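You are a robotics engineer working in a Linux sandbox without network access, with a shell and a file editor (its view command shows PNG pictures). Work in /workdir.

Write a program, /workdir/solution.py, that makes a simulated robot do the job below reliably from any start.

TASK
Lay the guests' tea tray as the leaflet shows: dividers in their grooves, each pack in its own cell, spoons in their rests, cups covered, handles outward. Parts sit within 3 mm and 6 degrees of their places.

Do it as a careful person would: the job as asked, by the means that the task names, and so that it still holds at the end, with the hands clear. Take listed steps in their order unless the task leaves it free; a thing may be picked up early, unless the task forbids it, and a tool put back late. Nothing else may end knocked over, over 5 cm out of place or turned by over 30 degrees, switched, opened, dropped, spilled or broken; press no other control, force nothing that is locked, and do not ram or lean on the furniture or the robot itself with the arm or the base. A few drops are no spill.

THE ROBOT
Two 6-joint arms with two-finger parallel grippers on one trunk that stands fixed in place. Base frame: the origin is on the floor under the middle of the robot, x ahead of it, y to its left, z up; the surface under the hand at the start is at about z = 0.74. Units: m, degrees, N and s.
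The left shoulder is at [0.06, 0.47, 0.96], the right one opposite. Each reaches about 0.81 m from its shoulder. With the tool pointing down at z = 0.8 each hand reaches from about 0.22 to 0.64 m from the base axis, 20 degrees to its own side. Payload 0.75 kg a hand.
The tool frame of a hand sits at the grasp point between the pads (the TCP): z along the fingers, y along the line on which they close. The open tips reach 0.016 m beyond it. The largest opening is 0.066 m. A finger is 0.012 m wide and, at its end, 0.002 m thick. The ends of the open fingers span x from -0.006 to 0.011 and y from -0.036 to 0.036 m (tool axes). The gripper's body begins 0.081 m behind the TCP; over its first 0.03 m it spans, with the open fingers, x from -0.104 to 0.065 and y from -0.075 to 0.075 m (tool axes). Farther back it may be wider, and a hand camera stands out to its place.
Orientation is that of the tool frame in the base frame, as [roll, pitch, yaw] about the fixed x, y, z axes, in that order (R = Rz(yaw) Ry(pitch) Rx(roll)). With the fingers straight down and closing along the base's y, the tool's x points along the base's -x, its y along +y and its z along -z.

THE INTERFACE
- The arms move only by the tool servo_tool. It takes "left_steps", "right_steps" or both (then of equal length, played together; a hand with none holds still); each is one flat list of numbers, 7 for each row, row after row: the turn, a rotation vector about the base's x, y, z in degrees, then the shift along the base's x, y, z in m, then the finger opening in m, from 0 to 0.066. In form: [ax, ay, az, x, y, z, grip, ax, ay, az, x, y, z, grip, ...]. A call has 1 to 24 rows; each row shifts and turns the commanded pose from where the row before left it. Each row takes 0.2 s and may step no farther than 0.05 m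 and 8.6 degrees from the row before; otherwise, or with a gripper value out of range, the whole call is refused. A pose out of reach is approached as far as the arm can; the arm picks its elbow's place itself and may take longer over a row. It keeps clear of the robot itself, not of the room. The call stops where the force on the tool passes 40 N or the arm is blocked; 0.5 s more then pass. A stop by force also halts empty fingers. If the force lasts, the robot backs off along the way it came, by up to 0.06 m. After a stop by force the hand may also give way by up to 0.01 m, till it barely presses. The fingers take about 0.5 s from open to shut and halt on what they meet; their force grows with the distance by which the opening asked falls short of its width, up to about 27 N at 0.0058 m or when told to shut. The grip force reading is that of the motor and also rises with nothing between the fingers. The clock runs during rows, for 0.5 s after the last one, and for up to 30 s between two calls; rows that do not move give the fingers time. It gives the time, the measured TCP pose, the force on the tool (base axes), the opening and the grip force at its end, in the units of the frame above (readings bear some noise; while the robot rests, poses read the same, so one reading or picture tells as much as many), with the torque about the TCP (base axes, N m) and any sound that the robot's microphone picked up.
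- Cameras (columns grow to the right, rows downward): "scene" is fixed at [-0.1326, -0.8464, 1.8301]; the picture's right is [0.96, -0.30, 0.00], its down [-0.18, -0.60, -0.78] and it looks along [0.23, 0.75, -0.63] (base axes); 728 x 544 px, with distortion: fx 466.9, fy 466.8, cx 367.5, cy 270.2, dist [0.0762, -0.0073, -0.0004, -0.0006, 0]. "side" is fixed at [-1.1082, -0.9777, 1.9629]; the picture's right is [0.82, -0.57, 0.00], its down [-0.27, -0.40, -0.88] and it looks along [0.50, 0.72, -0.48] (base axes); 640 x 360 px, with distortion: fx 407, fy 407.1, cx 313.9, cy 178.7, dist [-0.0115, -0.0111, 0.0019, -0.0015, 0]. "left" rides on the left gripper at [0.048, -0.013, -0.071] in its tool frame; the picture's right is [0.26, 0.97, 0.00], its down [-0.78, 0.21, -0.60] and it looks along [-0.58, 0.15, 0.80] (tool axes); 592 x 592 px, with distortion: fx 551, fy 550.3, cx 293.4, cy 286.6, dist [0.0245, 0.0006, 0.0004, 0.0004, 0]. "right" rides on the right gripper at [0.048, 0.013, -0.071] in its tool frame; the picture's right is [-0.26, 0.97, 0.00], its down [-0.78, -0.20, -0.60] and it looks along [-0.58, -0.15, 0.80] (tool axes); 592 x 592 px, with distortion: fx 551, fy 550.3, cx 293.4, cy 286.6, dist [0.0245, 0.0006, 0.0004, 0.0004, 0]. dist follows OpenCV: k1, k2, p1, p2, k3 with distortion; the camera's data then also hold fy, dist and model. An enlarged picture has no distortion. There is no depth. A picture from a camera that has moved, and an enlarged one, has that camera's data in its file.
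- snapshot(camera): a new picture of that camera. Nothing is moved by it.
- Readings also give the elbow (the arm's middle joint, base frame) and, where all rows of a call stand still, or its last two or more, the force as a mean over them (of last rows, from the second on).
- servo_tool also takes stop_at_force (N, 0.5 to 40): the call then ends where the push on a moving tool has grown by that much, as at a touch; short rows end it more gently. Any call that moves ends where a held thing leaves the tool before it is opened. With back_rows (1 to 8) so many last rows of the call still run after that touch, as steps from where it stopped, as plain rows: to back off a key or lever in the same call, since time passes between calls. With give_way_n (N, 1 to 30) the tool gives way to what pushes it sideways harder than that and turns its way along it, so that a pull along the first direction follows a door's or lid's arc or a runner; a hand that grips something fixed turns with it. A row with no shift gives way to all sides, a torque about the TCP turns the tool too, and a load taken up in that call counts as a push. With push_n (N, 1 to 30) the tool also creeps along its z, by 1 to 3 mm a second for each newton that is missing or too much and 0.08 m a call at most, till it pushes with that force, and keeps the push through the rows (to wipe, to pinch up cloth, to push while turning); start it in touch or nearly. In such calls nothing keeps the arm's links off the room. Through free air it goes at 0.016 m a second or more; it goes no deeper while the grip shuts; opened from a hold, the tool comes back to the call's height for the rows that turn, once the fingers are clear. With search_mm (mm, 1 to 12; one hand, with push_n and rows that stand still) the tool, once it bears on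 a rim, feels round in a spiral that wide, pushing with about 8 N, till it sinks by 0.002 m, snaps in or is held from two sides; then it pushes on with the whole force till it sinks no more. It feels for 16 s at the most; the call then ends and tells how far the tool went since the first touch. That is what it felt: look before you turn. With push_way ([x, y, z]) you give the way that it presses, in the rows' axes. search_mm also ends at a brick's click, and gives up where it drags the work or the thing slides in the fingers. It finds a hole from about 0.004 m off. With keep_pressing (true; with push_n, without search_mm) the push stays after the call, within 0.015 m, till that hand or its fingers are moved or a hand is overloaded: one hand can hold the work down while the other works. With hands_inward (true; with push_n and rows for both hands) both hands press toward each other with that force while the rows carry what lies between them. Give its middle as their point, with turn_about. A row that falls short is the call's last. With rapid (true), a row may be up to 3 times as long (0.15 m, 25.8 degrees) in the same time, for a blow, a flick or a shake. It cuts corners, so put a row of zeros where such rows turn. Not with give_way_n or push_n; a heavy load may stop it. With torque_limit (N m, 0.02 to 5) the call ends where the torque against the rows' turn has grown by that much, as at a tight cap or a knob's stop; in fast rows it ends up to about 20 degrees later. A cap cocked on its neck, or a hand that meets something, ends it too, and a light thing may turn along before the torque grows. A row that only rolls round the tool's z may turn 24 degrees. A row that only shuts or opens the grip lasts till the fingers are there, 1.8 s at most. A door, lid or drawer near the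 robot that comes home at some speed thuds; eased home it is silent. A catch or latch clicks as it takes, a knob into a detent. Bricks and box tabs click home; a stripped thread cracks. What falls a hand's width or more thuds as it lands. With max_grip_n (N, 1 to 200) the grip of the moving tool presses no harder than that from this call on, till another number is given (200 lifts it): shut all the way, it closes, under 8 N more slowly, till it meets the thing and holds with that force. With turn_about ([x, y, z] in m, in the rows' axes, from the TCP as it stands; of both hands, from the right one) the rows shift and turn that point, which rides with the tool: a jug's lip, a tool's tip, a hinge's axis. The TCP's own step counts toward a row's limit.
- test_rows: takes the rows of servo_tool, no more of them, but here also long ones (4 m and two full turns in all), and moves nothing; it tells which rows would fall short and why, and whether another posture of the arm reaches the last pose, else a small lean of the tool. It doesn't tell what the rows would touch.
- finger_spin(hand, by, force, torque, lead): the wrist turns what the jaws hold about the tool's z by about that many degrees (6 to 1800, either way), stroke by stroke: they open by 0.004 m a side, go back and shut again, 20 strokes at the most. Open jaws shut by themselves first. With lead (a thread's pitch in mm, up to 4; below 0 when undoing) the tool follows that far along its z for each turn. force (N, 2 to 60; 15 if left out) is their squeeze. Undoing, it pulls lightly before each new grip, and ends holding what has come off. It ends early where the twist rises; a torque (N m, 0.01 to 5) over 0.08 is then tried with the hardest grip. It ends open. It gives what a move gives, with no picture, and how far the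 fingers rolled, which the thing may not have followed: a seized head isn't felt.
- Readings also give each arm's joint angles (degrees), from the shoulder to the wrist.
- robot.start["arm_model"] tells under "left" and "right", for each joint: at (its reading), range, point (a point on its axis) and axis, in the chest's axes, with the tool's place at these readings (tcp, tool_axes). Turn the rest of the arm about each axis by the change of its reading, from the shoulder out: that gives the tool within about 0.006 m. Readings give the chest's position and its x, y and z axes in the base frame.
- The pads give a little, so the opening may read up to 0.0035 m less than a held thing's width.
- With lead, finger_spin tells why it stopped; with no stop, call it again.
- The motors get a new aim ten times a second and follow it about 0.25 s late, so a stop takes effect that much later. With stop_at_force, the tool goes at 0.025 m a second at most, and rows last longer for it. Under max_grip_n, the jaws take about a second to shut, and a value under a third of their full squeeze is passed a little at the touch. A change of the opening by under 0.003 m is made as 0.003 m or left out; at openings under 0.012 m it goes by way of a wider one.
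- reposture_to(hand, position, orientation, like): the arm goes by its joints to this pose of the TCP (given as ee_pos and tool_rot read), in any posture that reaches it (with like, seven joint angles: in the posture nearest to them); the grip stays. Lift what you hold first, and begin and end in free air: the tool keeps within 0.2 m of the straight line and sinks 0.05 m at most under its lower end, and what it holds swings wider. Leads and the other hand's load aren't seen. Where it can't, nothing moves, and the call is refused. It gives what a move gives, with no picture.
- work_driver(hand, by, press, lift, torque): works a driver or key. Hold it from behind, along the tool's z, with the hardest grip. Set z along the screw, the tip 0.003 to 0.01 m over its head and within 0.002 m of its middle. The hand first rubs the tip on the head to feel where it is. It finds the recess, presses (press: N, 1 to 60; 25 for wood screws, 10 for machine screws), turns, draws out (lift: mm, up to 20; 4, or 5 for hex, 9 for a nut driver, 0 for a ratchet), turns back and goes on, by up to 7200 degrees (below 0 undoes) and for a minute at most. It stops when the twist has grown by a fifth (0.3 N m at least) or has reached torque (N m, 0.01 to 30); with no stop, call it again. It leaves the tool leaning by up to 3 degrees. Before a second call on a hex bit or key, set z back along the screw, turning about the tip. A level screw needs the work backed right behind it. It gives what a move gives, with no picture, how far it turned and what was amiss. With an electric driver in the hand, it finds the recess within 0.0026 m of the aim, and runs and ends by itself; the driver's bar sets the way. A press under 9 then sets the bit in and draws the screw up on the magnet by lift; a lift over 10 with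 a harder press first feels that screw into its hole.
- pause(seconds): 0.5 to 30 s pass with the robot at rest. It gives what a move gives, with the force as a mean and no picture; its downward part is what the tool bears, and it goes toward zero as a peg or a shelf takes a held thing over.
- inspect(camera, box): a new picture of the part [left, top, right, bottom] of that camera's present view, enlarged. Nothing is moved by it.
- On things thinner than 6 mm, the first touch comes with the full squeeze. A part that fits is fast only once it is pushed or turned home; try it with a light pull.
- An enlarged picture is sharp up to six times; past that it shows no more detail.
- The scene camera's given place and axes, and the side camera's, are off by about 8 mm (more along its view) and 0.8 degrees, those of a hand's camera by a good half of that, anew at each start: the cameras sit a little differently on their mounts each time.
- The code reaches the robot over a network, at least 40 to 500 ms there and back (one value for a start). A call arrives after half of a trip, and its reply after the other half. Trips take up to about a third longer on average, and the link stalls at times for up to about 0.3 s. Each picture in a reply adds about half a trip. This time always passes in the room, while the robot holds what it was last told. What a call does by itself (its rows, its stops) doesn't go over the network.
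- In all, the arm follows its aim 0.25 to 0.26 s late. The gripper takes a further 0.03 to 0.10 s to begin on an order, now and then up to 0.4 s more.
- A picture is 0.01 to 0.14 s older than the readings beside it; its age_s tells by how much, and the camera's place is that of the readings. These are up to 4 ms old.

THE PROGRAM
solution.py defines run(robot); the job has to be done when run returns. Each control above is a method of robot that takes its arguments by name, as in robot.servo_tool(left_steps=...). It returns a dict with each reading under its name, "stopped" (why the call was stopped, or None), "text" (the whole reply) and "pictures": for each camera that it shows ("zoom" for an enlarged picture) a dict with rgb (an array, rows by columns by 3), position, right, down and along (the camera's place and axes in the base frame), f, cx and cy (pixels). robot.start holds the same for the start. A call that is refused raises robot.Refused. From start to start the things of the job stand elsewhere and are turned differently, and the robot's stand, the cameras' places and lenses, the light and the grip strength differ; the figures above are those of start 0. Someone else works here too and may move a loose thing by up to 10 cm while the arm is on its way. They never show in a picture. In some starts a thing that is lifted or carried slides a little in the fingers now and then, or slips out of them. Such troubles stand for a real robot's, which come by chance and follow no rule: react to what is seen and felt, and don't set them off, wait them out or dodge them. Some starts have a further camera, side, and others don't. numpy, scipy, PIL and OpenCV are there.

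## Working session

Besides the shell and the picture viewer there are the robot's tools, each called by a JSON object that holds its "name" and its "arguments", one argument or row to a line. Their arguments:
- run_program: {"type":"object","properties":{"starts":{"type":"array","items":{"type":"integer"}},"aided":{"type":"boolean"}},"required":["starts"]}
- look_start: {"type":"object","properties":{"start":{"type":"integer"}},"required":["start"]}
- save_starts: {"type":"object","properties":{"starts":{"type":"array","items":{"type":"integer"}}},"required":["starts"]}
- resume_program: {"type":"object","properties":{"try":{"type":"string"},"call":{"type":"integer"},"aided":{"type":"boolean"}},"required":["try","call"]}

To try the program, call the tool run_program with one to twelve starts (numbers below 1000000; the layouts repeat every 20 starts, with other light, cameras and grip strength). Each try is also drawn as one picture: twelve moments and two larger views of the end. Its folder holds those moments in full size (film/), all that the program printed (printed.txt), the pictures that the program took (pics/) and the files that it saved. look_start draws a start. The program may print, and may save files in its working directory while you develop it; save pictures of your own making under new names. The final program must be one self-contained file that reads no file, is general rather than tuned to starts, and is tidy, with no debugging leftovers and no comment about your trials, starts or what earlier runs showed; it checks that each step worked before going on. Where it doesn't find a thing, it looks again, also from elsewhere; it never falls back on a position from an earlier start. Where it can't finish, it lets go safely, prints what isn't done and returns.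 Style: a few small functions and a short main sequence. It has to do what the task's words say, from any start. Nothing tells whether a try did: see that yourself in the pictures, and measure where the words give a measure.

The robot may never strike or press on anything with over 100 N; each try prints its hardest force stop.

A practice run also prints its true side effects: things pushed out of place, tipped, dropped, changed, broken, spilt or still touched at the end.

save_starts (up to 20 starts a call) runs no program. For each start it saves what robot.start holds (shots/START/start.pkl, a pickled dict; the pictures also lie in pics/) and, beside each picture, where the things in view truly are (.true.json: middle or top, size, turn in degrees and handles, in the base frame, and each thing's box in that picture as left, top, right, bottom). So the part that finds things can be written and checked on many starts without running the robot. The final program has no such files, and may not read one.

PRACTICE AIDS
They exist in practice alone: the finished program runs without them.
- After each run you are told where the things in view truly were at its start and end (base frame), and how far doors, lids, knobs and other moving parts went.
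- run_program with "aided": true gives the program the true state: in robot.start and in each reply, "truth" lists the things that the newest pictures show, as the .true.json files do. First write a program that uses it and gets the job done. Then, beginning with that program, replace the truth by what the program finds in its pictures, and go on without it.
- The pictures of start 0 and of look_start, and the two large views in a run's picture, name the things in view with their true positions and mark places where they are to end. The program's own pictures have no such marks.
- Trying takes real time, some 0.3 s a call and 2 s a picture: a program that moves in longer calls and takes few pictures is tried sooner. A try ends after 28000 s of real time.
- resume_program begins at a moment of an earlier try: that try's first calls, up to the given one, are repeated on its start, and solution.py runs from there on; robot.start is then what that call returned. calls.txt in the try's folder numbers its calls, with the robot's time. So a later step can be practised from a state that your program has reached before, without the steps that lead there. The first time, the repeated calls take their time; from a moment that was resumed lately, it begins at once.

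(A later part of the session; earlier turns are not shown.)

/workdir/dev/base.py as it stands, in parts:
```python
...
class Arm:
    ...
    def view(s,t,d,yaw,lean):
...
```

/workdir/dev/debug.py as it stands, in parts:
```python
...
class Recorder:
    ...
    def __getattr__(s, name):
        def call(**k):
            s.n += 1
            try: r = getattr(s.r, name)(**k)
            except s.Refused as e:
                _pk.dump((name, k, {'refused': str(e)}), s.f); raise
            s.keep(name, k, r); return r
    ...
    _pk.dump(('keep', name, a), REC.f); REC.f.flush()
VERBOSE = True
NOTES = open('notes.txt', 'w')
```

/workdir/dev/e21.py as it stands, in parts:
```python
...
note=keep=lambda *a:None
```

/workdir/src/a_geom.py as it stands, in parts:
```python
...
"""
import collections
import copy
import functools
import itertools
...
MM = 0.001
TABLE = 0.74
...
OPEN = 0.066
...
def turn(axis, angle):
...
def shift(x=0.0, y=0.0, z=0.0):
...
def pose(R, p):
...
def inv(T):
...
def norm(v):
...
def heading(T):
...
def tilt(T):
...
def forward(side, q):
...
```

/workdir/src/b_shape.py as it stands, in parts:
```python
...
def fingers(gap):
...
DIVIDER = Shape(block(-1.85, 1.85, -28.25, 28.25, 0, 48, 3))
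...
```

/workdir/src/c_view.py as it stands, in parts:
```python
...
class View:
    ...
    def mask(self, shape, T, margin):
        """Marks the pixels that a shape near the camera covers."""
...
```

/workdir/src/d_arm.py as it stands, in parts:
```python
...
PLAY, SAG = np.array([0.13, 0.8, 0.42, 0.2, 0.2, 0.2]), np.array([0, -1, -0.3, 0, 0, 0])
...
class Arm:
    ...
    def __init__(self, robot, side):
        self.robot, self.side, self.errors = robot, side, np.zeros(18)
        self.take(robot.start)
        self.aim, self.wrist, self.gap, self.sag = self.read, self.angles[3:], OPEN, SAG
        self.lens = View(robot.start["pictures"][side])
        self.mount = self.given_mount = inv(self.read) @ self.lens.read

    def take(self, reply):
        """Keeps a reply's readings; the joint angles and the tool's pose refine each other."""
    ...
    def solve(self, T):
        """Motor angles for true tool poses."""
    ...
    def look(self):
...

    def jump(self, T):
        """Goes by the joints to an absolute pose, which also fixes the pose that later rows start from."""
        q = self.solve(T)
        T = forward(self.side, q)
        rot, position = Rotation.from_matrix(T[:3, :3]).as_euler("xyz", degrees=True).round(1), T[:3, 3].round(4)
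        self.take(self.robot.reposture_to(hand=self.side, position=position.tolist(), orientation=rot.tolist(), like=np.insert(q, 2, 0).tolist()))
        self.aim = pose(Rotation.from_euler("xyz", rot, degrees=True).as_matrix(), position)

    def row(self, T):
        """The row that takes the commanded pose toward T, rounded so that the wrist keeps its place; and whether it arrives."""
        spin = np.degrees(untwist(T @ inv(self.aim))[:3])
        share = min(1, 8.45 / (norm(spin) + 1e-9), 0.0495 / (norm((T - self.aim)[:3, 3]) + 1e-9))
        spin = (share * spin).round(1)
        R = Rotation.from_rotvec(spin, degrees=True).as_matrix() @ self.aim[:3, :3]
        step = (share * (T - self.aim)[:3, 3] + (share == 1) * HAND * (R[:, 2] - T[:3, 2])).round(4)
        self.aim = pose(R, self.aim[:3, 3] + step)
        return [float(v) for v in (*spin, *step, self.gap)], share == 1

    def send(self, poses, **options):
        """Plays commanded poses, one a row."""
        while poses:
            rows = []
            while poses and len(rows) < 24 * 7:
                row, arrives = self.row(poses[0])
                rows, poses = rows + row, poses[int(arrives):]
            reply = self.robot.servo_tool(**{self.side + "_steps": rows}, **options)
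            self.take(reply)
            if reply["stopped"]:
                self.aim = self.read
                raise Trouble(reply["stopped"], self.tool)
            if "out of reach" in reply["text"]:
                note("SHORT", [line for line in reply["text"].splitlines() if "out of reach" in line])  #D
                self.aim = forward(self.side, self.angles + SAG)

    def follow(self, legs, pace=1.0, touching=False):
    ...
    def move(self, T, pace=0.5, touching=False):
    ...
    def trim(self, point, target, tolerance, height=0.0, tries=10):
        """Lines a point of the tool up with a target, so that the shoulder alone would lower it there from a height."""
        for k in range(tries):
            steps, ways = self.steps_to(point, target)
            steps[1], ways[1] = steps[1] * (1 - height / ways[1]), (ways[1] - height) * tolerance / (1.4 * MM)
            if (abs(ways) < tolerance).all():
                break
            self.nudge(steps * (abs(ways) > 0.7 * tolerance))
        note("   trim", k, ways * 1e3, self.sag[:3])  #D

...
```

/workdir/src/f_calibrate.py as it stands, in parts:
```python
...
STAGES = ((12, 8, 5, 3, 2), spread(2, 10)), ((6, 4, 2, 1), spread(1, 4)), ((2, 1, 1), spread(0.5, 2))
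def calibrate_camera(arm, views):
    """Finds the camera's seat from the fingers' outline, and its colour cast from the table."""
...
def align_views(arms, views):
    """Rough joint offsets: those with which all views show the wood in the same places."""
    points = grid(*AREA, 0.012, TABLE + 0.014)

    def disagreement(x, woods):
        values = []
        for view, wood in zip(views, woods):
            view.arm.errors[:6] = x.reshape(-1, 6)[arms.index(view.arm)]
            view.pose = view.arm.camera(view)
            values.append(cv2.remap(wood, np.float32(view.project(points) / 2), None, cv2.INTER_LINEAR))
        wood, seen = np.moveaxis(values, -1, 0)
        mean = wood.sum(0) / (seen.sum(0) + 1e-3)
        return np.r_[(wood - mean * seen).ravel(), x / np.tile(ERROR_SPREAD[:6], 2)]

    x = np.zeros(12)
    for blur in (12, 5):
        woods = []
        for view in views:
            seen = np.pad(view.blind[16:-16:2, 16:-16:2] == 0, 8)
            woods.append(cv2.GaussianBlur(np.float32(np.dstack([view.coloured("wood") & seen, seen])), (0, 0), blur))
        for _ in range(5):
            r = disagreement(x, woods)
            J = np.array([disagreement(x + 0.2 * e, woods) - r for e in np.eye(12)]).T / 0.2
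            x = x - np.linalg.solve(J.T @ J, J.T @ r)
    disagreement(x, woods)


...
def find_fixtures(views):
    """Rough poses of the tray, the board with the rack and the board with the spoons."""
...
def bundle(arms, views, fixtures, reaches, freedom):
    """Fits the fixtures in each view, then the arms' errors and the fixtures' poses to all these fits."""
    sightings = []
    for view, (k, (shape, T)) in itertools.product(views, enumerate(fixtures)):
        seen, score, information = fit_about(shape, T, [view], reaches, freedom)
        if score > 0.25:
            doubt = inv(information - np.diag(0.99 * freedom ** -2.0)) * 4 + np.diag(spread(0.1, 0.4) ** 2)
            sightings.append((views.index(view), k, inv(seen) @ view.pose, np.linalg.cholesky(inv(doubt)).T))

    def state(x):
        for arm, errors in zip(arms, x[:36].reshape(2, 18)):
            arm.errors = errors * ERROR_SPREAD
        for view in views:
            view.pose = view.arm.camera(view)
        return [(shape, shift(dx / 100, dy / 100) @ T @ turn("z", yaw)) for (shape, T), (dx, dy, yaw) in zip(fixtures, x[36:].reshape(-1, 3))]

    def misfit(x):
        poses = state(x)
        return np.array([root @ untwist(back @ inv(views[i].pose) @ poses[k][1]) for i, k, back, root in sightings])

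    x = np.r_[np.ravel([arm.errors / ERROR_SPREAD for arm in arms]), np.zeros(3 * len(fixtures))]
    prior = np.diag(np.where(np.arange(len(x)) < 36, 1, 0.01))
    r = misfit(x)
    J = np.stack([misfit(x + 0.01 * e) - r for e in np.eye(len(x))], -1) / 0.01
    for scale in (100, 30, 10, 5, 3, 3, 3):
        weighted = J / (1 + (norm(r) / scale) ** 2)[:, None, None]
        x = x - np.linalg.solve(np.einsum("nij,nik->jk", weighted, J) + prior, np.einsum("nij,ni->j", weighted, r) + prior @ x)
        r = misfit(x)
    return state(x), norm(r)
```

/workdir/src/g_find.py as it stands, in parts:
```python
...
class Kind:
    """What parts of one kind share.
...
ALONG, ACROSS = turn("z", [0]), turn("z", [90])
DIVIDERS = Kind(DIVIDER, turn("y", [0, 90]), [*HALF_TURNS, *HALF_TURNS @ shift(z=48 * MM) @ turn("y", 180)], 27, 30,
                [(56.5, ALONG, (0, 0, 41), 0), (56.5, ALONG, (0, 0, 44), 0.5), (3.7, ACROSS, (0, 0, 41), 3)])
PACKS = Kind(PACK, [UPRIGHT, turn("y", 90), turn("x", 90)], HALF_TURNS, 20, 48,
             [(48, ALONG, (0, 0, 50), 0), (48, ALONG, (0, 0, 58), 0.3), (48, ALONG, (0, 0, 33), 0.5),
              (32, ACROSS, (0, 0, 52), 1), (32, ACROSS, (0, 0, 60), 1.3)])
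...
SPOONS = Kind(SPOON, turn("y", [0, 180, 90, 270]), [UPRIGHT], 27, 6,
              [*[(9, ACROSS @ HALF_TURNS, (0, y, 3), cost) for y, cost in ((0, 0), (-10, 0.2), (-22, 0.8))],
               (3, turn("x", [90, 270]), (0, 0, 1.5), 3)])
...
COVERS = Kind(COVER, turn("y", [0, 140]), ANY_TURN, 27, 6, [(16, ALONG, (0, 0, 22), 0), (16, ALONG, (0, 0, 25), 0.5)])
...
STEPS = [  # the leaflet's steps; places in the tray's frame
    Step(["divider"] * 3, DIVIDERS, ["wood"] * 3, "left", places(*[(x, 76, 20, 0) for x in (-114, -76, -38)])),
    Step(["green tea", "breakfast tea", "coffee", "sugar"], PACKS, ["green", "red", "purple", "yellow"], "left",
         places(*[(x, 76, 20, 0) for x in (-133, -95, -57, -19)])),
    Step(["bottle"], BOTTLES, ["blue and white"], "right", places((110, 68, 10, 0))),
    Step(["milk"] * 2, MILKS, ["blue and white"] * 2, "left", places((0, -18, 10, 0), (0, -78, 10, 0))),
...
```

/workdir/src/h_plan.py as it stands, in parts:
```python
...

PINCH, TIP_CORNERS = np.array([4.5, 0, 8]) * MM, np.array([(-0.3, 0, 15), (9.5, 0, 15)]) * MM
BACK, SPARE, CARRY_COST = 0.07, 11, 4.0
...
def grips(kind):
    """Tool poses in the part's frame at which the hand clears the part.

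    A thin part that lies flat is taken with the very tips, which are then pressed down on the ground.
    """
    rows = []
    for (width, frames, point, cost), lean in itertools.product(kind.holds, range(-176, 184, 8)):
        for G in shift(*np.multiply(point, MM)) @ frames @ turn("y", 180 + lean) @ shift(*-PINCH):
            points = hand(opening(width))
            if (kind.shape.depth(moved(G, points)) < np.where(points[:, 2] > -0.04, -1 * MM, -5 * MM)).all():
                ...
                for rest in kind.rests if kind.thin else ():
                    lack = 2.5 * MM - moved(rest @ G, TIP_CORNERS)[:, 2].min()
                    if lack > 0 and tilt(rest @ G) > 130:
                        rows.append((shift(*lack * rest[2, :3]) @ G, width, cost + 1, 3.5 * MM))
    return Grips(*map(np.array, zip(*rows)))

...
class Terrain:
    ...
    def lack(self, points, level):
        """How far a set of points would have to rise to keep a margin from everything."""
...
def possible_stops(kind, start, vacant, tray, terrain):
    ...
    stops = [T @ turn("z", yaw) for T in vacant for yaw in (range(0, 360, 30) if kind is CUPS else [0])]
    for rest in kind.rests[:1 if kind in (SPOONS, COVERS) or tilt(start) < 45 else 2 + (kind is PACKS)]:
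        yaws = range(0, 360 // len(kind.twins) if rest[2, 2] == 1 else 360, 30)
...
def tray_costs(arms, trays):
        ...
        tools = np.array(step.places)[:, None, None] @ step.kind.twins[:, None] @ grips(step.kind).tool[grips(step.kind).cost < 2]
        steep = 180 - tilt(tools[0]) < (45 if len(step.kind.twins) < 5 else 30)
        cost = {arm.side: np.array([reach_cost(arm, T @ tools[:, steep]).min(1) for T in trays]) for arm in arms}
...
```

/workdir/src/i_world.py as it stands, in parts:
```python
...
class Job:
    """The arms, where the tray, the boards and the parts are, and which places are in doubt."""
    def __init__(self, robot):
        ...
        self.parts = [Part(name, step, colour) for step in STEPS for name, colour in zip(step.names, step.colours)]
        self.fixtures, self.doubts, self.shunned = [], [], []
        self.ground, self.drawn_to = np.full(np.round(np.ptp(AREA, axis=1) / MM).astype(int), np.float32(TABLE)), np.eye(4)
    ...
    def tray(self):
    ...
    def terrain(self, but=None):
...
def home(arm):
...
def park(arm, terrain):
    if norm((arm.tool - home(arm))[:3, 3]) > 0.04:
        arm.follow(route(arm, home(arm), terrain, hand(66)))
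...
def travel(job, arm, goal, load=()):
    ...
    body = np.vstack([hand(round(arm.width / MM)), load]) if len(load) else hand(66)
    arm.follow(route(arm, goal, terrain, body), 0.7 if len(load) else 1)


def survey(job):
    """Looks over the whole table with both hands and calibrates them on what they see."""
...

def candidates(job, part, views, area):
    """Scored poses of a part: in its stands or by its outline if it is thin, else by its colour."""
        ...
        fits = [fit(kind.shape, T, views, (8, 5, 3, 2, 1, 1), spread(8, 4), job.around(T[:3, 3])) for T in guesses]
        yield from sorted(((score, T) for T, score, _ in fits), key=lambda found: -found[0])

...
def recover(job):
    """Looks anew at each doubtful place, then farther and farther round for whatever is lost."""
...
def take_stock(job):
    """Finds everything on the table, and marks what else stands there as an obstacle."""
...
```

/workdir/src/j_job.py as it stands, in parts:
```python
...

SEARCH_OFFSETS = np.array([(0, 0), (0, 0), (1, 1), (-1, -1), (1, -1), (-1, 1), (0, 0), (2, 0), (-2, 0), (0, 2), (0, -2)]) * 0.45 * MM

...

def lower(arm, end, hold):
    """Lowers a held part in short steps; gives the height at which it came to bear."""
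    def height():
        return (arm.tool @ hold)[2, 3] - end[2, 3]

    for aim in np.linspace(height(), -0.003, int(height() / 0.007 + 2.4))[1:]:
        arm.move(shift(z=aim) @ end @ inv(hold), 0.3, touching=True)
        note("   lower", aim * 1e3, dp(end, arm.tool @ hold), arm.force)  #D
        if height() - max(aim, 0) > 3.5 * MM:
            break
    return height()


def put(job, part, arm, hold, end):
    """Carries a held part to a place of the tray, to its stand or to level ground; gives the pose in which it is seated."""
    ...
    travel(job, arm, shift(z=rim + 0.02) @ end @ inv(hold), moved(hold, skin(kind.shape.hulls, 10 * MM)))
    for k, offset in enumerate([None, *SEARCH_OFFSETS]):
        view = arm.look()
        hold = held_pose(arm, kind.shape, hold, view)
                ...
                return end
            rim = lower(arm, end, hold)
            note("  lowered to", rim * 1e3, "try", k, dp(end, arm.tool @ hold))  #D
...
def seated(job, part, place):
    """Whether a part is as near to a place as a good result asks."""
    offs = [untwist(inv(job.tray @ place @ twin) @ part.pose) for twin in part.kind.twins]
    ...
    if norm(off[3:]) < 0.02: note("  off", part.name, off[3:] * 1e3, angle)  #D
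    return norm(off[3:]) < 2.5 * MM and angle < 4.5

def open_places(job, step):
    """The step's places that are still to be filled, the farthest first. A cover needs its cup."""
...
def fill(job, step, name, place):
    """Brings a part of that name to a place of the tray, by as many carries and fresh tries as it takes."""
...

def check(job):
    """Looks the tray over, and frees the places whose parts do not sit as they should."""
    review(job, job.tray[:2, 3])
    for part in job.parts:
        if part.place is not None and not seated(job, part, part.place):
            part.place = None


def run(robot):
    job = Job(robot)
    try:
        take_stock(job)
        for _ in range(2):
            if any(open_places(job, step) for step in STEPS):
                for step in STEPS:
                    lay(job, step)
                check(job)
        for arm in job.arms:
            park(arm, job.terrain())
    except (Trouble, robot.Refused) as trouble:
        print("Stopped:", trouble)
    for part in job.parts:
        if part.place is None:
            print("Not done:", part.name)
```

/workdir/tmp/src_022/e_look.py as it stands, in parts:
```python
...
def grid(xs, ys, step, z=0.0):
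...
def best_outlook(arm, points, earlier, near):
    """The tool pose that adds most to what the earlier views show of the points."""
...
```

```bash
cd /workdir && python - <<'E'
def sub(p,*pairs):
    s=open(p).read()
    for a,b in zip(pairs[::2],pairs[1::2]):
        assert s.count(a)==1,(p,a,s.count(a))
        s=s.replace(a,b)
    open(p,'w').write(s)
open('dev/sub.py','w').write('''def sub(p,*pairs):
    p='/workdir/src/'+p if '/' not in p else p
    s=open(p).read()
    for a,b in zip(pairs[::2],pairs[1::2]):
        assert s.count(a)==1,(p,a,s.count(a))
        s=s.replace(a,b)
    open(p,'w').write(s)
''')
sub('src/d_arm.py',
'''        self.aim, self.wrist, self.gap, self.sag = self.read, self.angles[3:], OPEN, SAG
''','''        self.aim, self.adrift, self.wrist, self.gap, self.sag = self.read, True, self.angles[3:], OPEN, SAG
''',
'''        q = self.solve(T)
        T = forward(self.side, q)
''','''        q = self.solve(T) + SAG
        T, self.adrift, self.wrist, self.sag = forward(self.side, q), False, q[3:], SAG if self.adrift else self.sag
''',
'''                self.aim = self.read
''','''                self.aim, self.adrift = self.read, True
''',
'''                self.aim = forward(self.side, self.angles + SAG)
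''','''                self.aim, self.adrift = forward(self.side, self.angles + SAG), True
''',
'''        for k in range(tries):
            steps, ways''','''        for _ in range(tries):
            steps, ways''',
'note("   trim", k, ','note("   trim", _, ')
sub('src/f_calibrate.py','''    return state(x), norm(r)''','''    return state(x), np.median(norm(r))''',
'''    """Fits the fixtures in each view, then the arms' errors and the fixtures' poses to all these fits."""''',
'''    """Fits the fixtures in each view, then the arms' errors and the fixtures' poses to all these fits. Gives the misfit too."""''',
'''    x = np.zeros(12)
''','''    x = np.zeros(12)
''',
'''            view.arm.errors[:6] = x.reshape(-1, 6)[arms.index(view.arm)]
''','''            view.arm.errors = np.pad(x.reshape(-1, 6)[arms.index(view.arm)], (0, 12))
''')
sub('src/h_plan.py',
'np.array([(-0.3, 0, 15), (9.5, 0, 15)]) * MM','np.array([(-0.3, 0, 17), (9.5, 0, 17)]) * MM',
'lack = 2.5 * MM - moved','lack = 1.5 * MM - moved',
'cost + 1, 3.5 * MM))','cost + 1, 3 * MM))',
'(45 if len(step.kind.twins) < 5 else 30)','(58 if step.kind is DIVIDERS else 45 if len(step.kind.twins) < 5 else 30)',
'kind.rests[:1 if kind in (SPOONS, COVERS) or tilt(start) < 45 else 2 + (kind is PACKS)]:',
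'kind.rests[int(kind is DIVIDERS):1 if kind in (SPOONS, COVERS) or tilt(start) < 45 else 2 + (kind is PACKS)]:')
sub('src/i_world.py',
'''0.7 if len(load) else 1)
''','''0.7 if len(load) else 1)
    if arm.adrift:
        arm.jump(goal)
''',
'''    if norm((arm.tool - home(arm))[:3, 3]) > 0.04:''','''    if arm.adrift or norm((arm.tool - home(arm))[:3, 3]) > 0.04:''',
'yield from sorted(((score, T) for T, score, _ in fits)','yield from sorted(((score, T) for T, score, _ in fits if score > 0.55)')
s=open('src/i_world.py').read()
a=s.index('def survey(job):');b=s.index('def candidates(')
s=s[:a]+'''def look_round(arm, earlier):
    """Views of the arm's side of the table from directions that the earlier ones lack."""
    points, views = grid((0.27, 0.74), (-0.12, 0.64) if arm.side == "left" else (-0.5, 0.25), 0.05, TABLE + 0.04), []
    for _ in range(9):
        arm.move(best_outlook(arm, points.reshape(-1, 3), earlier + views, 0.38), 1)
        views.append(arm.look())
    arm.move(home(arm), 1)
    return views


def survey(job):
    """Looks over the whole table with both hands until they are calibrated on what they see."""
    views = []
    for arm in job.arms:
        arm.jump(home(arm))
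    for _ in range(3):
        for arm in job.arms:
            views += look_round(arm, [view for view in views if view.arm is arm])
            calibrate_camera(arm, [view for view in views if view.arm is arm])
        align_views(job.arms, views)
        job.fixtures = find_fixtures(views)
        for reaches, freedom in STAGES:
            job.fixtures, misfit = bundle(job.arms, views, job.fixtures, reaches, freedom)
        note("calibrated", misfit, job.tray[:2, 3], heading(job.tray))  #D
        if misfit < 1.35:
            break
    return views


'''+s[b:]
open('src/i_world.py','w').write(s)
sub('src/d_arm.py','''        self.mount = self.given_mount = inv(self.read) @ self.lens.read
''','''        self.mount = self.given_mount = inv(self.read) @ self.lens.read
        self.lens.mask(fingers(66), self.read, 2 * MM)
''')
s=open('src/j_job.py').read()
a=s.index('def lower(');b=s.index('def put(')
s=s[:a]+'''def lower(arm, end, hold):
    """Lowers a held part in short steps; gives the height at which it came to bear."""
    before, height = np.inf, (arm.tool @ hold - end)[2, 3]
    while MM < height < before - MM:
        arm.move(shift(z=max(height - 8 * MM, -3 * MM)) @ end @ inv(hold), 0.3, touching=True)
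        before, height = height, (arm.tool @ hold - end)[2, 3]
        note("   lower", dp(end, arm.tool @ hold), arm.force)  #D
    return height


'''+s[b:]
open('src/j_job.py','w').write(s)
sub('src/j_job.py',
'SEARCH_OFFSETS = np.array([(0, 0), (0, 0), (1, 1), (-1, -1), (1, -1), (-1, 1), (0, 0), (2, 0), (-2, 0), (0, 2), (0, -2)]) * 0.45 * MM',
'SEARCH_OFFSETS = [turn("z", 137.5 * k)[:2, 0] * 0.55 * MM * k ** 0.5 for k in range(24)]',
'    for k, offset in enumerate([None, *SEARCH_OFFSETS]):\n','    k = -1  #D\n    for offset in [None, *SEARCH_OFFSETS]:\n        k += 1  #D\n',
'rim = lower(arm, end, hold)','rim = lower(arm, end @ shift(*offset), hold)',
'''    return norm(off[3:]) < 2.5 * MM and angle < 4.5''','''    return norm(off[3:5]) < (2.2 if part.kind is SPOONS else 5) * MM and abs(off[5]) < 4.5 * MM and angle < 4.5''',
'''"""Whether a part is as near to a place as a good result asks."""''','''"""Whether a part sits in a place. All but the spoons are centred by the place itself."""''')
E
grep -n "rests\[" src/h_plan.py; sed -n '/^def fill/,$p' src/j_job.py | head -5
```

```text
149:    for rest in kind.rests[int(kind is DIVIDERS):1 if kind in (SPOONS, COVERS) or tilt(start) < 45 else 2 + (kind is PACKS)]:
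def fill(job, step, name, place):
    """Brings a part of that name to a place of the tray, by as many carries and fresh tries as it takes."""
    job.shunned = []
    for _ in range(12):
        try:
```

```bash
cd /workdir && python - <<'E'
import sys;sys.path.insert(0,'dev')
from sub import sub
sub('h_plan.py','kind.rests[int(kind is DIVIDERS):1 if','kind.rests[:1 if')
sub('g_find.py','Kind(DIVIDER, turn("y", [0, 90]),','Kind(DIVIDER, turn("y", [90]),')
s=open('src/d_arm.py').read()
a=s.index('    def jump(');b=s.index('    def row(')
s=s[:a]+'''    def jump(self, T):
        """Goes by the joints to an absolute pose, which also fixes the pose that later rows start from."""
        q = self.solve(T) + SAG
        T = forward(self.side, q)
        rot, position = Rotation.from_matrix(T[:3, :3]).as_euler("xyz", degrees=True).round(1), T[:3, 3].round(4)
        with contextlib.suppress(self.robot.Refused):
            self.take(self.robot.reposture_to(hand=self.side, position=position.tolist(), orientation=rot.tolist(), like=np.insert(q, 2, 0).tolist()))
            self.aim = pose(Rotation.from_euler("xyz", rot, degrees=True).as_matrix(), position)
            self.adrift, self.wrist, self.sag = False, q[3:], SAG if self.adrift else self.sag

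'''+s[b:]
open('src/d_arm.py','w').write(s)
sub('a_geom.py','import collections\n','import collections\nimport contextlib\n')
sub('i_world.py','self.fixtures, self.doubts, self.shunned = [], [], []','self.fixtures, self.doubts, self.shunned, self.patience = [], [], [], 25')
s=open('src/j_job.py').read()
a=s.index('def fill(')
s=s[:a]+'''def check(job):
    """Looks the tray over, and frees the places whose parts do not sit as they should."""
    job.doubts.append(job.tray[:2, 3])
    recover(job)
    for part in job.parts:
        if part.place is not None and not seated(job, part, part.place):
            part.place = None


def persist(job, action, *details):
    """Repeats an action while it tells that there is more to do, and after trouble while patience lasts."""
    job.shunned = []
    for _ in range(12):
        try:
            if job.patience == 0 or not action(job, *details):
                return
        except Trouble as trouble:
            note("TROUBLE", details[1:2], trouble)  #D
            job.doubts += [T[:2, 3] for T in trouble.poses]
            job.patience -= 1


def lay(job, step):
    """One step of the leaflet. What its check finds undone gets two more turns."""
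    for _ in range(3):
        tasks = open_places(job, step)
        for name, place in tasks:
            persist(job, advance, step, name, place)
        if tasks:
            persist(job, check)


def run(robot):
    job = Job(robot)
    try:
        take_stock(job)
        for step in 2 * STEPS:  # the second round mends what was disturbed later
            lay(job, step)
        for arm in job.arms:
            park(arm, job.terrain())
    except Trouble as trouble:
        print("Stopped:", trouble)
    for part in job.parts:
        if part.place is None:
            print("Not done:", part.name)
'''
open('src/j_job.py','w').write(s)
sub('dev/debug.py','''            s.n += 1
''','''            s.n += 1
            if s.time > CAP and k.get('camera') != 'scene': raise TimeoutError('cap')
''','VERBOSE = True','VERBOSE = True\nCAP = 2400')
E
./build.sh dev/debug.py && cd dev && time python p1.py 7 3 0 5
```

```text
7 (0.47,-0.01,-176)>(0.44,0.03) 1s div:16.7l48/48 >:3.8r32/32 div:12.3l40/40 div:8.9l48/48 gre:9.2l1/0 >:4.2r32/32 bre:7.5l9/8 >:2.5r24/24 cof:7.3l9/8 >:1.7r16/16 sug:5.5l40/40 spo:7.9r16/29p spo:6.6r3/24 cup:6.4r8/8 >:1.4l16/16 cov:6.0r48/48  21 carries [] 14s
3 (0.49,0.03,178)>(0.40,0.06) 1s div:4.9l30/32 gre:5.9l40/40 mil:7.2l33/48 spo:8.3r33/39 cup:7.9r48/48 cov:4.7r40/40  16 carries [] 10s
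0 (0.43,0.08,92)>(0.43,0.08) 0s bot:4.3r40/40 spo:9.5r17/20 >:1.9l16/16 cup:7.5r11/24 >:2.1l16/16 cov:6.3r8/8 >:1.4l16/16  19 carries [] 7s
5 (0.52,0.11,-11)>(0.49,0.12) 0s bot:5.9r8/8 >:1.2l16/16 mil:10.4l7/8 >:5.6l40/40 spo:7.6r39/41 cup:8.0r8/8 >:3.2l32/32 cup:10.7r39/40 >:0.9l8/8 cov:6.4r37/56  20 carries [] 8s
real	0m42.958s
user	0m44.640s
sys	0m0.736s
```

```bash
cd /workdir && tail -qn1 runs/024_start*/printed.txt; du -sh runs; df -h /workdir | tail -1
```

```text
cpu 67 s, 250 MB
cpu 1106 s, 270 MB
cpu 80 s, 266 MB
cpu 61 s, 250 MB
cpu 496 s, 256 MB
cpu 53 s, 256 MB
2.2G	runs
/dev/vda        252G  3.9G   78G   5% /
```

```bash
free -m | head -2
```

```text
               total        used        free      shared  buff/cache   available
Mem:            3984         349        3419          13         461        3635
```

{"name": "run_program", "arguments": {
  "starts": [22,27,28,20,24,25,29,30,31,32],
  "aided": true
}}

```text
start 22: the program ran to its end; ended at 1064 s after 820 calls; force stops 0; side effects: none; picture: runs/029_start22/film.png
truly, at the start (base frame, m): tea tray middle [0.47, 0.125, 0.765], turned -97.0 degrees; divider middle [0.459, 0.53, 0.772], turned -90.0 degrees; divider middle [0.459, 0.455, 0.772], turned -90.0 degrees; divider middle [0.459, 0.38, 0.772], turned -90.0 degrees; green tea pack middle [0.564, 0.423, 0.781], turned -90.0 degrees; breakfast tea pack middle [0.564, 0.551, 0.781], turned -90.0 degrees; coffee pack middle [0.594, 0.367, 0.781], turned -59.0 degrees; sugar pack middle [0.564, 0.487, 0.781], turned -90.0 degrees; tea cup middle [0.569, -0.124, 0.781], turned -90.0 degrees; cup cover middle [0.508, -0.265, 0.762], turned -94.0 degrees; milk portion middle [0.318, 0.393, 0.762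], turned -128.0 degrees; coffee spoon middle [0.384, -0.105, 0.761], turned -90.0 degrees; tea cup middle [0.615, -0.307, 0.781], turned 163.0 degrees; cup cover middle [0.328, -0.274, 0.762], turned -76.0 degrees; milk portion middle [0.338, 0.605, 0.756], turned 178.0 degrees; coffee spoon middle [0.384, -0.16, 0.761], turned -90.0 degrees
truly, at the end (base frame, m): tea tray middle [0.436, 0.122, 0.765], turned -96.0 degrees; divider middle [0.518, 0.19, 0.784], turned 85.0 degrees; divider middle [0.522, 0.228, 0.784], turned -96.0 degrees; divider middle [0.515, 0.152, 0.784], turned -95.0 degrees; green tea pack middle [0.525, 0.247, 0.793], turned -96.0 degrees; breakfast tea pack middle [0.521, 0.209, 0.793], turned 85.0 degrees; coffee pack middle [0.517, 0.172, 0.793], turned 85.0 degrees; sugar pack middle [0.513, 0.134, 0.793], turned 85.0 degrees; tea cup middle [0.384, 0.007, 0.783], turned -94.0 degrees; cup cover middle [0.405, 0.234, 0.824], turned -53.0 degrees; milk portion middle [0.419, 0.122, 0.764], turned 151.0 degrees; coffee spoon middle [0.396, 0.176, 0.773], turned -94.0 degrees; tea cup middle [0.407, 0.245, 0.783], turned 84.0 degrees; cup cover middle [0.387, 0.02, 0.824], turned -51.0 degrees; milk portion middle [0.359, 0.129, 0.764], turned 169.0 degrees; coffee spoon middle [0.387, 0.076, 0.773], turned -95.0 degrees
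cpu 73 s, 251 MB

start 27: the program ran to its end; ended at 1587 s after 1400 calls; force stops 1, the hardest at 40 N; side effects: none; picture: runs/029_start27/film.png
truly, at the start (base frame, m): tea tray middle [0.466, -0.015, 0.765], turned -176.0 degrees; divider middle [0.495, 0.387, 0.772], turned -92.0 degrees; divider middle [0.492, 0.312, 0.772], turned -92.0 degrees; divider middle [0.489, 0.237, 0.772], turned -92.0 degrees; green tea pack middle [0.596, 0.276, 0.781], turned -92.0 degrees; breakfast tea pack middle [0.594, 0.407, 0.781], turned 173.0 degrees; coffee pack middle [0.593, 0.201, 0.781], turned -137.0 degrees; sugar pack middle [0.598, 0.34, 0.781], turned -92.0 degrees; tea cup middle [0.616, -0.279, 0.781], turned 42.0 degrees; cup cover middle [0.485, -0.42, 0.762], turned -90.0 degrees; milk portion middle [0.403, 0.397, 0.762], turned -177.0 degrees; coffee spoon middle [0.394, -0.26, 0.761], turned -90.0 degrees; tea cup middle [0.585, -0.421, 0.781], turned -103.0 degrees; cup cover middle [0.354, -0.461, 0.762], turned -137.0 degrees; milk portion middle [0.377, 0.206, 0.762], turned 100.0 degrees; coffee spoon middle [0.395, -0.315, 0.761], turned -90.0 degrees
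truly, at the end (base frame, m): tea tray middle [0.404, 0.069, 0.765], turned -178.0 degrees; divider middle [0.52, -0.004, 0.784], turned -178.0 degrees; divider middle [0.445, -0.006, 0.784], turned 2.0 degrees; divider middle [0.483, -0.005, 0.784], turned 2.0 degrees; green tea pack middle [0.538, -0.003, 0.793], turned -178.0 degrees; breakfast tea pack middle [0.502, -0.004, 0.793], turned 1.0 degrees; coffee pack middle [0.465, -0.006, 0.793], turned -179.0 degrees; sugar pack middle [0.427, -0.007, 0.793], turned 2.0 degrees; tea cup middle [0.283, 0.105, 0.783], turned 178.0 degrees; cup cover middle [0.51, 0.113, 0.824], turned -147.0 degrees; milk portion middle [0.402, 0.147, 0.764], turned -131.0 degrees; coffee spoon middle [0.454, 0.117, 0.773], turned -178.0 degrees; tea cup middle [0.523, 0.113, 0.783], turned 4.0 degrees; cup cover middle [0.294, 0.103, 0.824], turned 0.0 degrees; milk portion middle [0.404, 0.087, 0.764], turned 173.0 degrees; coffee spoon middle [0.353, 0.114, 0.773], turned -178.0 degrees
cpu 120 s, 294 MB

start 28: the program ran to its end; ended at 2401 s after 2153 calls; force stops 1, the hardest at 44 N; side effects: tea lid is still touched; picture: runs/029_start28/film.png
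truly, at the start (base frame, m): tea tray middle [0.513, 0.022, 0.765], turned -90.0 degrees; divider middle [0.458, 0.435, 0.772], turned -92.0 degrees; divider middle [0.456, 0.36, 0.772], turned -92.0 degrees; divider middle [0.454, 0.285, 0.772], turned -92.0 degrees; green tea pack middle [0.602, 0.31, 0.781], turned -146.0 degrees; breakfast tea pack middle [0.577, 0.46, 0.781], turned 3.0 degrees; coffee pack middle [0.582, 0.237, 0.781], turned 3.0 degrees; sugar pack middle [0.581, 0.39, 0.781], turned -100.0 degrees; tea cup middle [0.554, -0.23, 0.781], turned -94.0 degrees; cup cover middle [0.422, -0.418, 0.761], turned 95.0 degrees; milk portion middle [0.394, 0.374, 0.762], turned 86.0 degrees; coffee spoon middle [0.371, -0.199, 0.761], turned -94.0 degrees; tea cup middle [0.558, -0.411, 0.781], turned -159.0 degrees; cup cover middle [0.317, -0.413, 0.761], turned 117.0 degrees; milk portion middle [0.523, 0.386, 0.762], turned 176.0 degrees; coffee spoon middle [0.368, -0.254, 0.761], turned -94.0 degrees
truly, at the end (base frame, m): tea tray middle [0.396, 0.027, 0.765], turned -87.0 degrees; divider middle [0.467, 0.145, 0.784], turned -87.0 degrees; divider middle [0.469, 0.069, 0.784], turned -87.0 degrees; green tea pack middle [0.467, 0.163, 0.793], turned 93.0 degrees; breakfast tea pack middle [0.468, 0.127, 0.793], turned -87.0 degrees; coffee pack middle [0.469, 0.089, 0.793], turned -88.0 degrees; sugar pack middle [0.472, 0.051, 0.793], turned -87.0 degrees; tea cup middle [0.346, 0.146, 0.783], turned 105.0 degrees; cup cover middle [0.348, 0.136, 0.824], turned -68.0 degrees; milk portion middle [0.377, 0.028, 0.764], turned -30.0 degrees; coffee spoon middle [0.348, 0.074, 0.773], turned -87.0 degrees; tea cup middle [0.362, -0.092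, 0.783], turned -86.0 degrees; cup cover middle [0.383, 0.119, 0.835], turned -70.0 degrees; milk portion middle [0.318, 0.025, 0.764], turned 66.0 degrees; coffee spoon middle [0.354, -0.025, 0.773], turned -88.0 degrees; sealed water bottle middle [0.469, -0.078, 0.821], turned 21.0 degrees
CRASH TimeoutError: cap
cpu 154 s, 267 MB

start 20: the program ran to its end; ended at 2402 s after 1154 calls; force stops 0; side effects: tea lid is still touched; tea lid does not stay where it was left; picture: runs/029_start20/film.png
truly, at the start (base frame, m): tea tray middle [0.417, 0.083, 0.765], turned 92.0 degrees; divider middle [0.479, 0.482, 0.772], turned -93.0 degrees; divider middle [0.476, 0.407, 0.772], turned -93.0 degrees; divider middle [0.473, 0.332, 0.772], turned -93.0 degrees; green tea pack middle [0.58, 0.37, 0.781], turned -93.0 degrees; breakfast tea pack middle [0.585, 0.498, 0.781], turned -93.0 degrees; coffee pack middle [0.577, 0.306, 0.781], turned -93.0 degrees; sugar pack middle [0.582, 0.434, 0.781], turned -93.0 degrees; tea cup middle [0.596, -0.143, 0.782], turned -169.0 degrees; cup cover middle [0.454, -0.312, 0.762], turned -30.0 degrees; milk portion middle [0.364, 0.504, 0.762], turned 95.0 degrees; coffee spoon middle [0.371, -0.163, 0.761], turned -88.0 degrees; tea cup middle [0.608, -0.309, 0.78], turned -131.0 degrees; cup cover middle [0.339, -0.356, 0.762], turned -2.0 degrees; milk portion middle [0.418, 0.504, 0.762], turned -87.0 degrees; coffee spoon middle [0.373, -0.218, 0.761], turned -88.0 degrees
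truly, at the end (base frame, m): tea tray middle [0.377, 0.066, 0.765], turned 97.0 degrees; divider middle [0.312, -0.019, 0.784], turned 97.0 degrees; divider middle [0.307, 0.018, 0.784], turned -83.0 degrees; divider middle [0.316, -0.056, 0.784], turned -83.0 degrees; green tea pack middle [0.318, -0.076, 0.793], turned -83.0 degrees; breakfast tea pack middle [0.314, -0.037, 0.793], turned 97.0 degrees; coffee pack middle [0.31, -0.001, 0.793], turned -83.0 degrees; sugar pack middle [0.305, 0.036, 0.793], turned 97.0 degrees; tea cup middle [0.402, 0.189, 0.783], turned 101.0 degrees; cup cover middle [0.403, 0.174, 0.849], turned 144.0 degrees; milk portion middle [0.394, 0.067, 0.764], turned 59.0 degrees; coffee spoon middle [0.413, 0.122, 0.775], turned 99.0 degrees; tea cup middle [0.316, 0.102, 0.784], turned 96.0 degrees; cup cover middle [0.339, -0.356, 0.762], turned -2.0 degrees; milk portion middle [0.456, 0.075, 0.764], turned -154.0 degrees; coffee spoon middle [0.43, 0.022, 0.773], turned 97.0 degrees
CRASH TimeoutError: cap
cpu 604 s, 250 MB

start 24: the program ran to its end; ended at 2401 s after 1810 calls; force stops 0; side effects: none; picture: runs/029_start24/film.png
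truly, at the start (base frame, m): tea tray middle [0.58, 0.136, 0.765], turned -86.0 degrees; divider middle [0.508, 0.536, 0.772], turned -90.0 degrees; divider middle [0.508, 0.461, 0.772], turned -90.0 degrees; divider middle [0.508, 0.386, 0.772], turned -90.0 degrees; green tea pack middle [0.669, 0.433, 0.779], turned -48.0 degrees; breakfast tea pack middle [0.675, 0.577, 0.778], turned 129.0 degrees; coffee pack middle [0.613, 0.365, 0.781], turned -90.0 degrees; sugar pack middle [0.613, 0.493, 0.781], turned -90.0 degrees; tea cup middle [0.639, -0.15, 0.781], turned -141.0 degrees; cup cover middle [0.522, -0.288, 0.762], turned -89.0 degrees; milk portion middle [0.572, 0.425, 0.762], turned -106.0 degrees; coffee spoon middle [0.406, -0.126, 0.761], turned -84.0 degrees; tea cup middle [0.621, -0.302, 0.781], turned 69.0 degrees; cup cover middle [0.377, -0.299, 0.762], turned 173.0 degrees; milk portion middle [0.38, 0.577, 0.762], turned -44.0 degrees; coffee spoon middle [0.412, -0.181, 0.761], turned -84.0 degrees
truly, at the end (base frame, m): tea tray middle [0.446, 0.107, 0.765], turned -83.0 degrees; divider middle [0.562, 0.308, 0.757], turned 16.0 degrees; divider middle [0.512, 0.192, 0.784], turned -83.0 degrees; divider middle [0.517, 0.154, 0.784], turned -83.0 degrees; green tea pack middle [0.505, 0.248, 0.793], turned -81.0 degrees; breakfast tea pack middle [0.509, 0.214, 0.793], turned -82.0 degrees; coffee pack middle [0.514, 0.174, 0.793], turned -83.0 degrees; sugar pack middle [0.52, 0.136, 0.793], turned -83.0 degrees; tea cup middle [0.423, -0.017, 0.783], turned -81.0 degrees; cup cover middle [0.394, 0.209, 0.824], turned -51.0 degrees; milk portion middle [0.369, 0.097, 0.764], turned 140.0 degrees; coffee spoon middle [0.395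, 0.151, 0.773], turned -83.0 degrees; tea cup middle [0.391, 0.221, 0.783], turned 96.0 degrees; cup cover middle [0.377, -0.298, 0.762], turned 173.0 degrees; milk portion middle [0.43, 0.103, 0.764], turned -144.0 degrees; coffee spoon middle [0.407, 0.052, 0.773], turned -83.0 degrees
CRASH TimeoutError: cap
cpu 241 s, 269 MB

start 25: the program ran to its end; ended at 1306 s after 902 calls; force stops 0; side effects: none; picture: runs/029_start25/film.png
truly, at the start (base frame, m): tea tray middle [0.52, 0.106, 0.765], turned -10.0 degrees; divider middle [0.506, 0.33, 0.772], turned -93.0 degrees; green tea pack middle [0.613, 0.368, 0.781], turned -93.0 degrees; breakfast tea pack middle [0.619, 0.496, 0.781], turned -93.0 degrees; coffee pack middle [0.61, 0.304, 0.781], turned -93.0 degrees; sugar pack middle [0.616, 0.432, 0.781], turned -93.0 degrees; tea cup middle [0.647, -0.115, 0.78], turned -52.0 degrees; cup cover middle [0.481, -0.297, 0.762], turned -13.0 degrees; milk portion middle [0.33, 0.443, 0.756], turned 128.0 degrees; coffee spoon middle [0.427, -0.142, 0.761], turned -93.0 degrees; tea cup middle [0.612, -0.352, 0.781], turned -62.0 degrees; cup cover middle [0.378, -0.355, 0.761], turned 76.0 degrees; milk portion middle [0.364, 0.359, 0.762], turned -152.0 degrees; coffee spoon middle [0.424, -0.197, 0.761], turned -93.0 degrees; sealed water bottle middle [0.533, -0.172, 0.819], turned -13.0 degrees; parts board middle [0.497, -0.235, 0.753], turned -93.0 degrees
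truly, at the end (base frame, m): tea tray middle [0.483, 0.098, 0.765], turned -9.0 degrees; divider middle [0.42, 0.186, 0.784], turned 171.0 degrees; divider middle [0.383, 0.192, 0.784], turned -9.0 degrees; divider middle [0.457, 0.18, 0.784], turned -9.0 degrees; green tea pack middle [0.364, 0.194, 0.793], turned -9.0 degrees; breakfast tea pack middle [0.401, 0.189, 0.793], turned 171.0 degrees; coffee pack middle [0.439, 0.182, 0.793], turned -9.0 degrees; sugar pack middle [0.477, 0.176, 0.793], turned 171.0 degrees; tea cup middle [0.594, 0.041, 0.783], turned -5.0 degrees; cup cover middle [0.369, 0.076, 0.824], turned -9.0 degrees; milk portion middle [0.479, 0.079, 0.764], turned -30.0 degrees; coffee spoon middle [0.523, 0.04, 0.776], turned -10.0 degrees; tea cup middle [0.359, 0.077, 0.783], turned 170.0 degrees; cup cover middle [0.583, 0.042, 0.824], turned -129.0 degrees; milk portion middle [0.471, 0.019, 0.764], turned -177.0 degrees; coffee spoon middle [0.425, 0.06, 0.773], turned -9.0 degrees
truly, parts that move: cream welcome box right front ear turns from 90 (shut) to 0 (open) degrees: -0 at the start, -0 to -0 on the way, -0 at the end
Not done: spoon
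cpu 92 s, 249 MB

start 29: the program ran to its end; ended at 2400 s after 1988 calls; force stops 0; side effects: tea cup is still touched; picture: runs/029_start29/film.png
truly, at the start (base frame, m): tea tray middle [0.521, 0.043, 0.765], turned 176.0 degrees; divider middle [0.509, 0.43, 0.772], turned -90.0 degrees; divider middle [0.509, 0.355, 0.772], turned -90.0 degrees; divider middle [0.509, 0.28, 0.772], turned -90.0 degrees; green tea pack middle [0.638, 0.324, 0.781], turned 75.0 degrees; breakfast tea pack middle [0.632, 0.464, 0.781], turned -55.0 degrees; coffee pack middle [0.642, 0.236, 0.781], turned 115.0 degrees; sugar pack middle [0.614, 0.387, 0.781], turned -90.0 degrees; tea cup middle [0.625, -0.223, 0.781], turned -85.0 degrees; cup cover middle [0.556, -0.411, 0.762], turned -50.0 degrees; milk portion middle [0.408, 0.469, 0.762], turned -15.0 degrees; coffee spoon middle [0.439, -0.22, 0.761], turned -85.0 degrees; tea cup middle [0.67, -0.327, 0.781], turned 33.0 degrees; cup cover middle [0.38, -0.356, 0.762], turned 1.0 degrees; milk portion middle [0.401, 0.353, 0.762], turned 134.0 degrees; coffee spoon middle [0.444, -0.275, 0.761], turned -85.0 degrees
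truly, at the end (base frame, m): tea tray middle [0.489, 0.021, 0.765], turned 176.0 degrees; divider middle [0.598, -0.064, 0.784], turned 176.0 degrees; divider middle [0.521, -0.059, 0.784], turned -4.0 degrees; divider middle [0.559, -0.061, 0.784], turned -4.0 degrees; green tea pack middle [0.616, -0.066, 0.793], turned -4.0 degrees; breakfast tea pack middle [0.579, -0.062, 0.793], turned -5.0 degrees; coffee pack middle [0.539, -0.06, 0.793], turned -5.0 degrees; sugar pack middle [0.503, -0.056, 0.793], turned 176.0 degrees; tea cup middle [0.612, 0.051, 0.783], turned -8.0 degrees; cup cover middle [0.556, -0.411, 0.762], turned -50.0 degrees; milk portion middle [0.49, 0.038, 0.764], turned -64.0 degrees; coffee spoon middle [0.443, 0.072, 0.777], turned -100.0 degrees; tea cup middle [0.355, 0.043, 0.829], turned 171.0 degrees; cup cover middle [0.38, -0.356, 0.762], turned 1.0 degrees; milk portion middle [0.497, 0.098, 0.764], turned 65.0 degrees; coffee spoon middle [0.542, 0.068, 0.777], turned -102.0 degrees
CRASH TimeoutError: cap
cpu 214 s, 263 MB

start 30: the program ran to its end; ended at 920 s after 763 calls; force stops 0; side effects: none; picture: runs/029_start30/film.png
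truly, at the start (base frame, m): tea tray middle [0.479, -0.02, 0.765], turned -90.0 degrees; divider middle [0.453, 0.381, 0.772], turned -87.0 degrees; divider middle [0.458, 0.307, 0.772], turned -87.0 degrees; divider middle [0.462, 0.232, 0.772], turned -87.0 degrees; green tea pack middle [0.658, 0.273, 0.756], turned 166.0 degrees; breakfast tea pack middle [0.557, 0.408, 0.781], turned -87.0 degrees; coffee pack middle [0.572, 0.199, 0.781], turned -75.0 degrees; sugar pack middle [0.561, 0.345, 0.781], turned -87.0 degrees; tea cup middle [0.624, -0.254, 0.778], turned 84.0 degrees; cup cover middle [0.452, -0.382, 0.762], turned -6.0 degrees; milk portion middle [0.315, 0.311, 0.762], turned -64.0 degrees; coffee spoon middle [0.384, -0.255, 0.761], turned -90.0 degrees; tea cup middle [0.562, -0.394, 0.781], turned -25.0 degrees; cup cover middle [0.324, -0.454, 0.762], turned 175.0 degrees; milk portion middle [0.378, 0.291, 0.762], turned 95.0 degrees; coffee spoon middle [0.384, -0.31, 0.761], turned -90.0 degrees
truly, at the end (base frame, m): tea tray middle [0.398, -0.022, 0.765], turned -92.0 degrees; divider middle [0.479, 0.088, 0.784], turned -92.0 degrees; divider middle [0.477, 0.05, 0.784], turned -92.0 degrees; divider middle [0.476, 0.013, 0.784], turned -92.0 degrees; green tea pack middle [0.479, 0.106, 0.793], turned -92.0 degrees; breakfast tea pack middle [0.478, 0.069, 0.793], turned -92.0 degrees; coffee pack middle [0.477, 0.031, 0.793], turned -91.0 degrees; sugar pack middle [0.476, -0.007, 0.793], turned -92.0 degrees; tea cup middle [0.355, -0.14, 0.783], turned -90.0 degrees; cup cover middle [0.364, 0.085, 0.824], turned 111.0 degrees; milk portion middle [0.321, -0.021, 0.764], turned -96.0 degrees; coffee spoon middle [0.356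, 0.031, 0.773], turned -92.0 degrees; tea cup middle [0.362, 0.097, 0.783], turned 92.0 degrees; cup cover middle [0.354, -0.128, 0.824], turned -144.0 degrees; milk portion middle [0.381, -0.023, 0.764], turned 77.0 degrees; coffee spoon middle [0.351, -0.07, 0.773], turned -92.0 degrees
cpu 62 s, 250 MB

start 31: the program ran to its end; ended at 1153 s after 983 calls; force stops 1, the hardest at 40 N; side effects: none; picture: runs/029_start31/film.png
truly, at the start (base frame, m): tea tray middle [0.516, -0.024, 0.765], turned -89.0 degrees; divider middle [0.509, 0.38, 0.772], turned -90.0 degrees; divider middle [0.509, 0.305, 0.772], turned -90.0 degrees; divider middle [0.509, 0.23, 0.772], turned -90.0 degrees; green tea pack middle [0.614, 0.273, 0.781], turned -90.0 degrees; breakfast tea pack middle [0.649, 0.441, 0.778], turned -3.0 degrees; coffee pack middle [0.642, 0.203, 0.781], turned -110.0 degrees; sugar pack middle [0.614, 0.337, 0.781], turned -90.0 degrees; tea cup middle [0.674, -0.262, 0.779], turned -139.0 degrees; cup cover middle [0.538, -0.417, 0.762], turned -86.0 degrees; milk portion middle [0.346, 0.342, 0.758], turned -179.0 degrees; coffee spoon middle [0.437, -0.263, 0.761], turned -86.0 degrees; tea cup middle [0.62, -0.442, 0.781], turned 95.0 degrees; cup cover middle [0.452, -0.451, 0.762], turned -88.0 degrees; milk portion middle [0.415, 0.336, 0.762], turned -127.0 degrees; coffee spoon middle [0.441, -0.318, 0.761], turned -86.0 degrees
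truly, at the end (base frame, m): tea tray middle [0.441, 0.003, 0.765], turned -87.0 degrees; divider middle [0.512, 0.12, 0.784], turned -87.0 degrees; divider middle [0.514, 0.082, 0.784], turned -87.0 degrees; divider middle [0.516, 0.044, 0.784], turned -87.0 degrees; green tea pack middle [0.511, 0.139, 0.793], turned -87.0 degrees; breakfast tea pack middle [0.514, 0.1, 0.793], turned -87.0 degrees; coffee pack middle [0.515, 0.062, 0.793], turned 92.0 degrees; sugar pack middle [0.516, 0.024, 0.793], turned -87.0 degrees; tea cup middle [0.407, -0.117, 0.783], turned -86.0 degrees; cup cover middle [0.395, 0.108, 0.824], turned 25.0 degrees; milk portion middle [0.364, -0.002, 0.764], turned 19.0 degrees; coffee spoon middle [0.395, 0.051, 0.773], turned -87.0 degrees; tea cup middle [0.395, 0.12, 0.783], turned 93.0 degrees; cup cover middle [0.408, -0.106, 0.824], turned -53.0 degrees; milk portion middle [0.424, 0.0, 0.764], turned 145.0 degrees; coffee spoon middle [0.399, -0.049, 0.773], turned -88.0 degrees
cpu 80 s, 257 MB

start 32: the program ran to its end; ended at 1873 s after 1149 calls; force stops 0; side effects: none; picture: runs/029_start32/film.png
truly, at the start (base frame, m): tea tray middle [0.488, 0.129, 0.765], turned -92.0 degrees; divider middle [0.415, 0.536, 0.772], turned -87.0 degrees; divider middle [0.419, 0.461, 0.772], turned -87.0 degrees; divider middle [0.422, 0.386, 0.772], turned -87.0 degrees; green tea pack middle [0.525, 0.434, 0.781], turned -87.0 degrees; breakfast tea pack middle [0.608, 0.595, 0.756], turned -68.0 degrees; coffee pack middle [0.563, 0.374, 0.781], turned 170.0 degrees; sugar pack middle [0.522, 0.498, 0.781], turned -87.0 degrees; tea cup middle [0.571, -0.206, 0.78], turned 103.0 degrees;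 cup cover middle [0.436, -0.245, 0.762], turned 10.0 degrees; milk portion middle [0.35, 0.552, 0.762], turned -70.0 degrees; coffee spoon middle [0.341, -0.113, 0.761], turned -93.0 degrees; tea cup middle [0.557, -0.299, 0.781], turned -5.0 degrees; cup cover middle [0.295, -0.303, 0.762], turned -6.0 degrees; milk portion middle [0.286, 0.425, 0.762], turned 27.0 degrees; coffee spoon middle [0.339, -0.168, 0.761], turned -93.0 degrees
truly, at the end (base frame, m): tea tray middle [0.337, 0.082, 0.765], turned -103.0 degrees; divider middle [0.437, 0.176, 0.784], turned 77.0 degrees; divider middle [0.428, 0.14, 0.784], turned -103.0 degrees; divider middle [0.419, 0.102, 0.784], turned -103.0 degrees; green tea pack middle [0.441, 0.195, 0.793], turned -102.0 degrees; breakfast tea pack middle [0.433, 0.159, 0.793], turned -103.0 degrees; coffee pack middle [0.423, 0.122, 0.793], turned 77.0 degrees; sugar pack middle [0.417, 0.084, 0.793], turned -103.0 degrees; tea cup middle [0.272, -0.026, 0.783], turned -108.0 degrees; cup cover middle [0.277, -0.013, 0.824], turned 43.0 degrees; milk portion middle [0.321, 0.084, 0.764], turned 170.0 degrees; coffee spoon middle [0.283, 0.043, 0.773], turned -103.0 degrees; tea cup middle [0.325, 0.208, 0.783], turned 78.0 degrees; cup cover middle [0.322, 0.197, 0.824], turned -93.0 degrees; milk portion middle [0.261, 0.098, 0.764], turned -16.0 degrees; coffee spoon middle [0.302, 0.145, 0.777], turned 174.0 degrees
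Not done: spoon
Not done: cup
cpu 337 s, 256 MB
```

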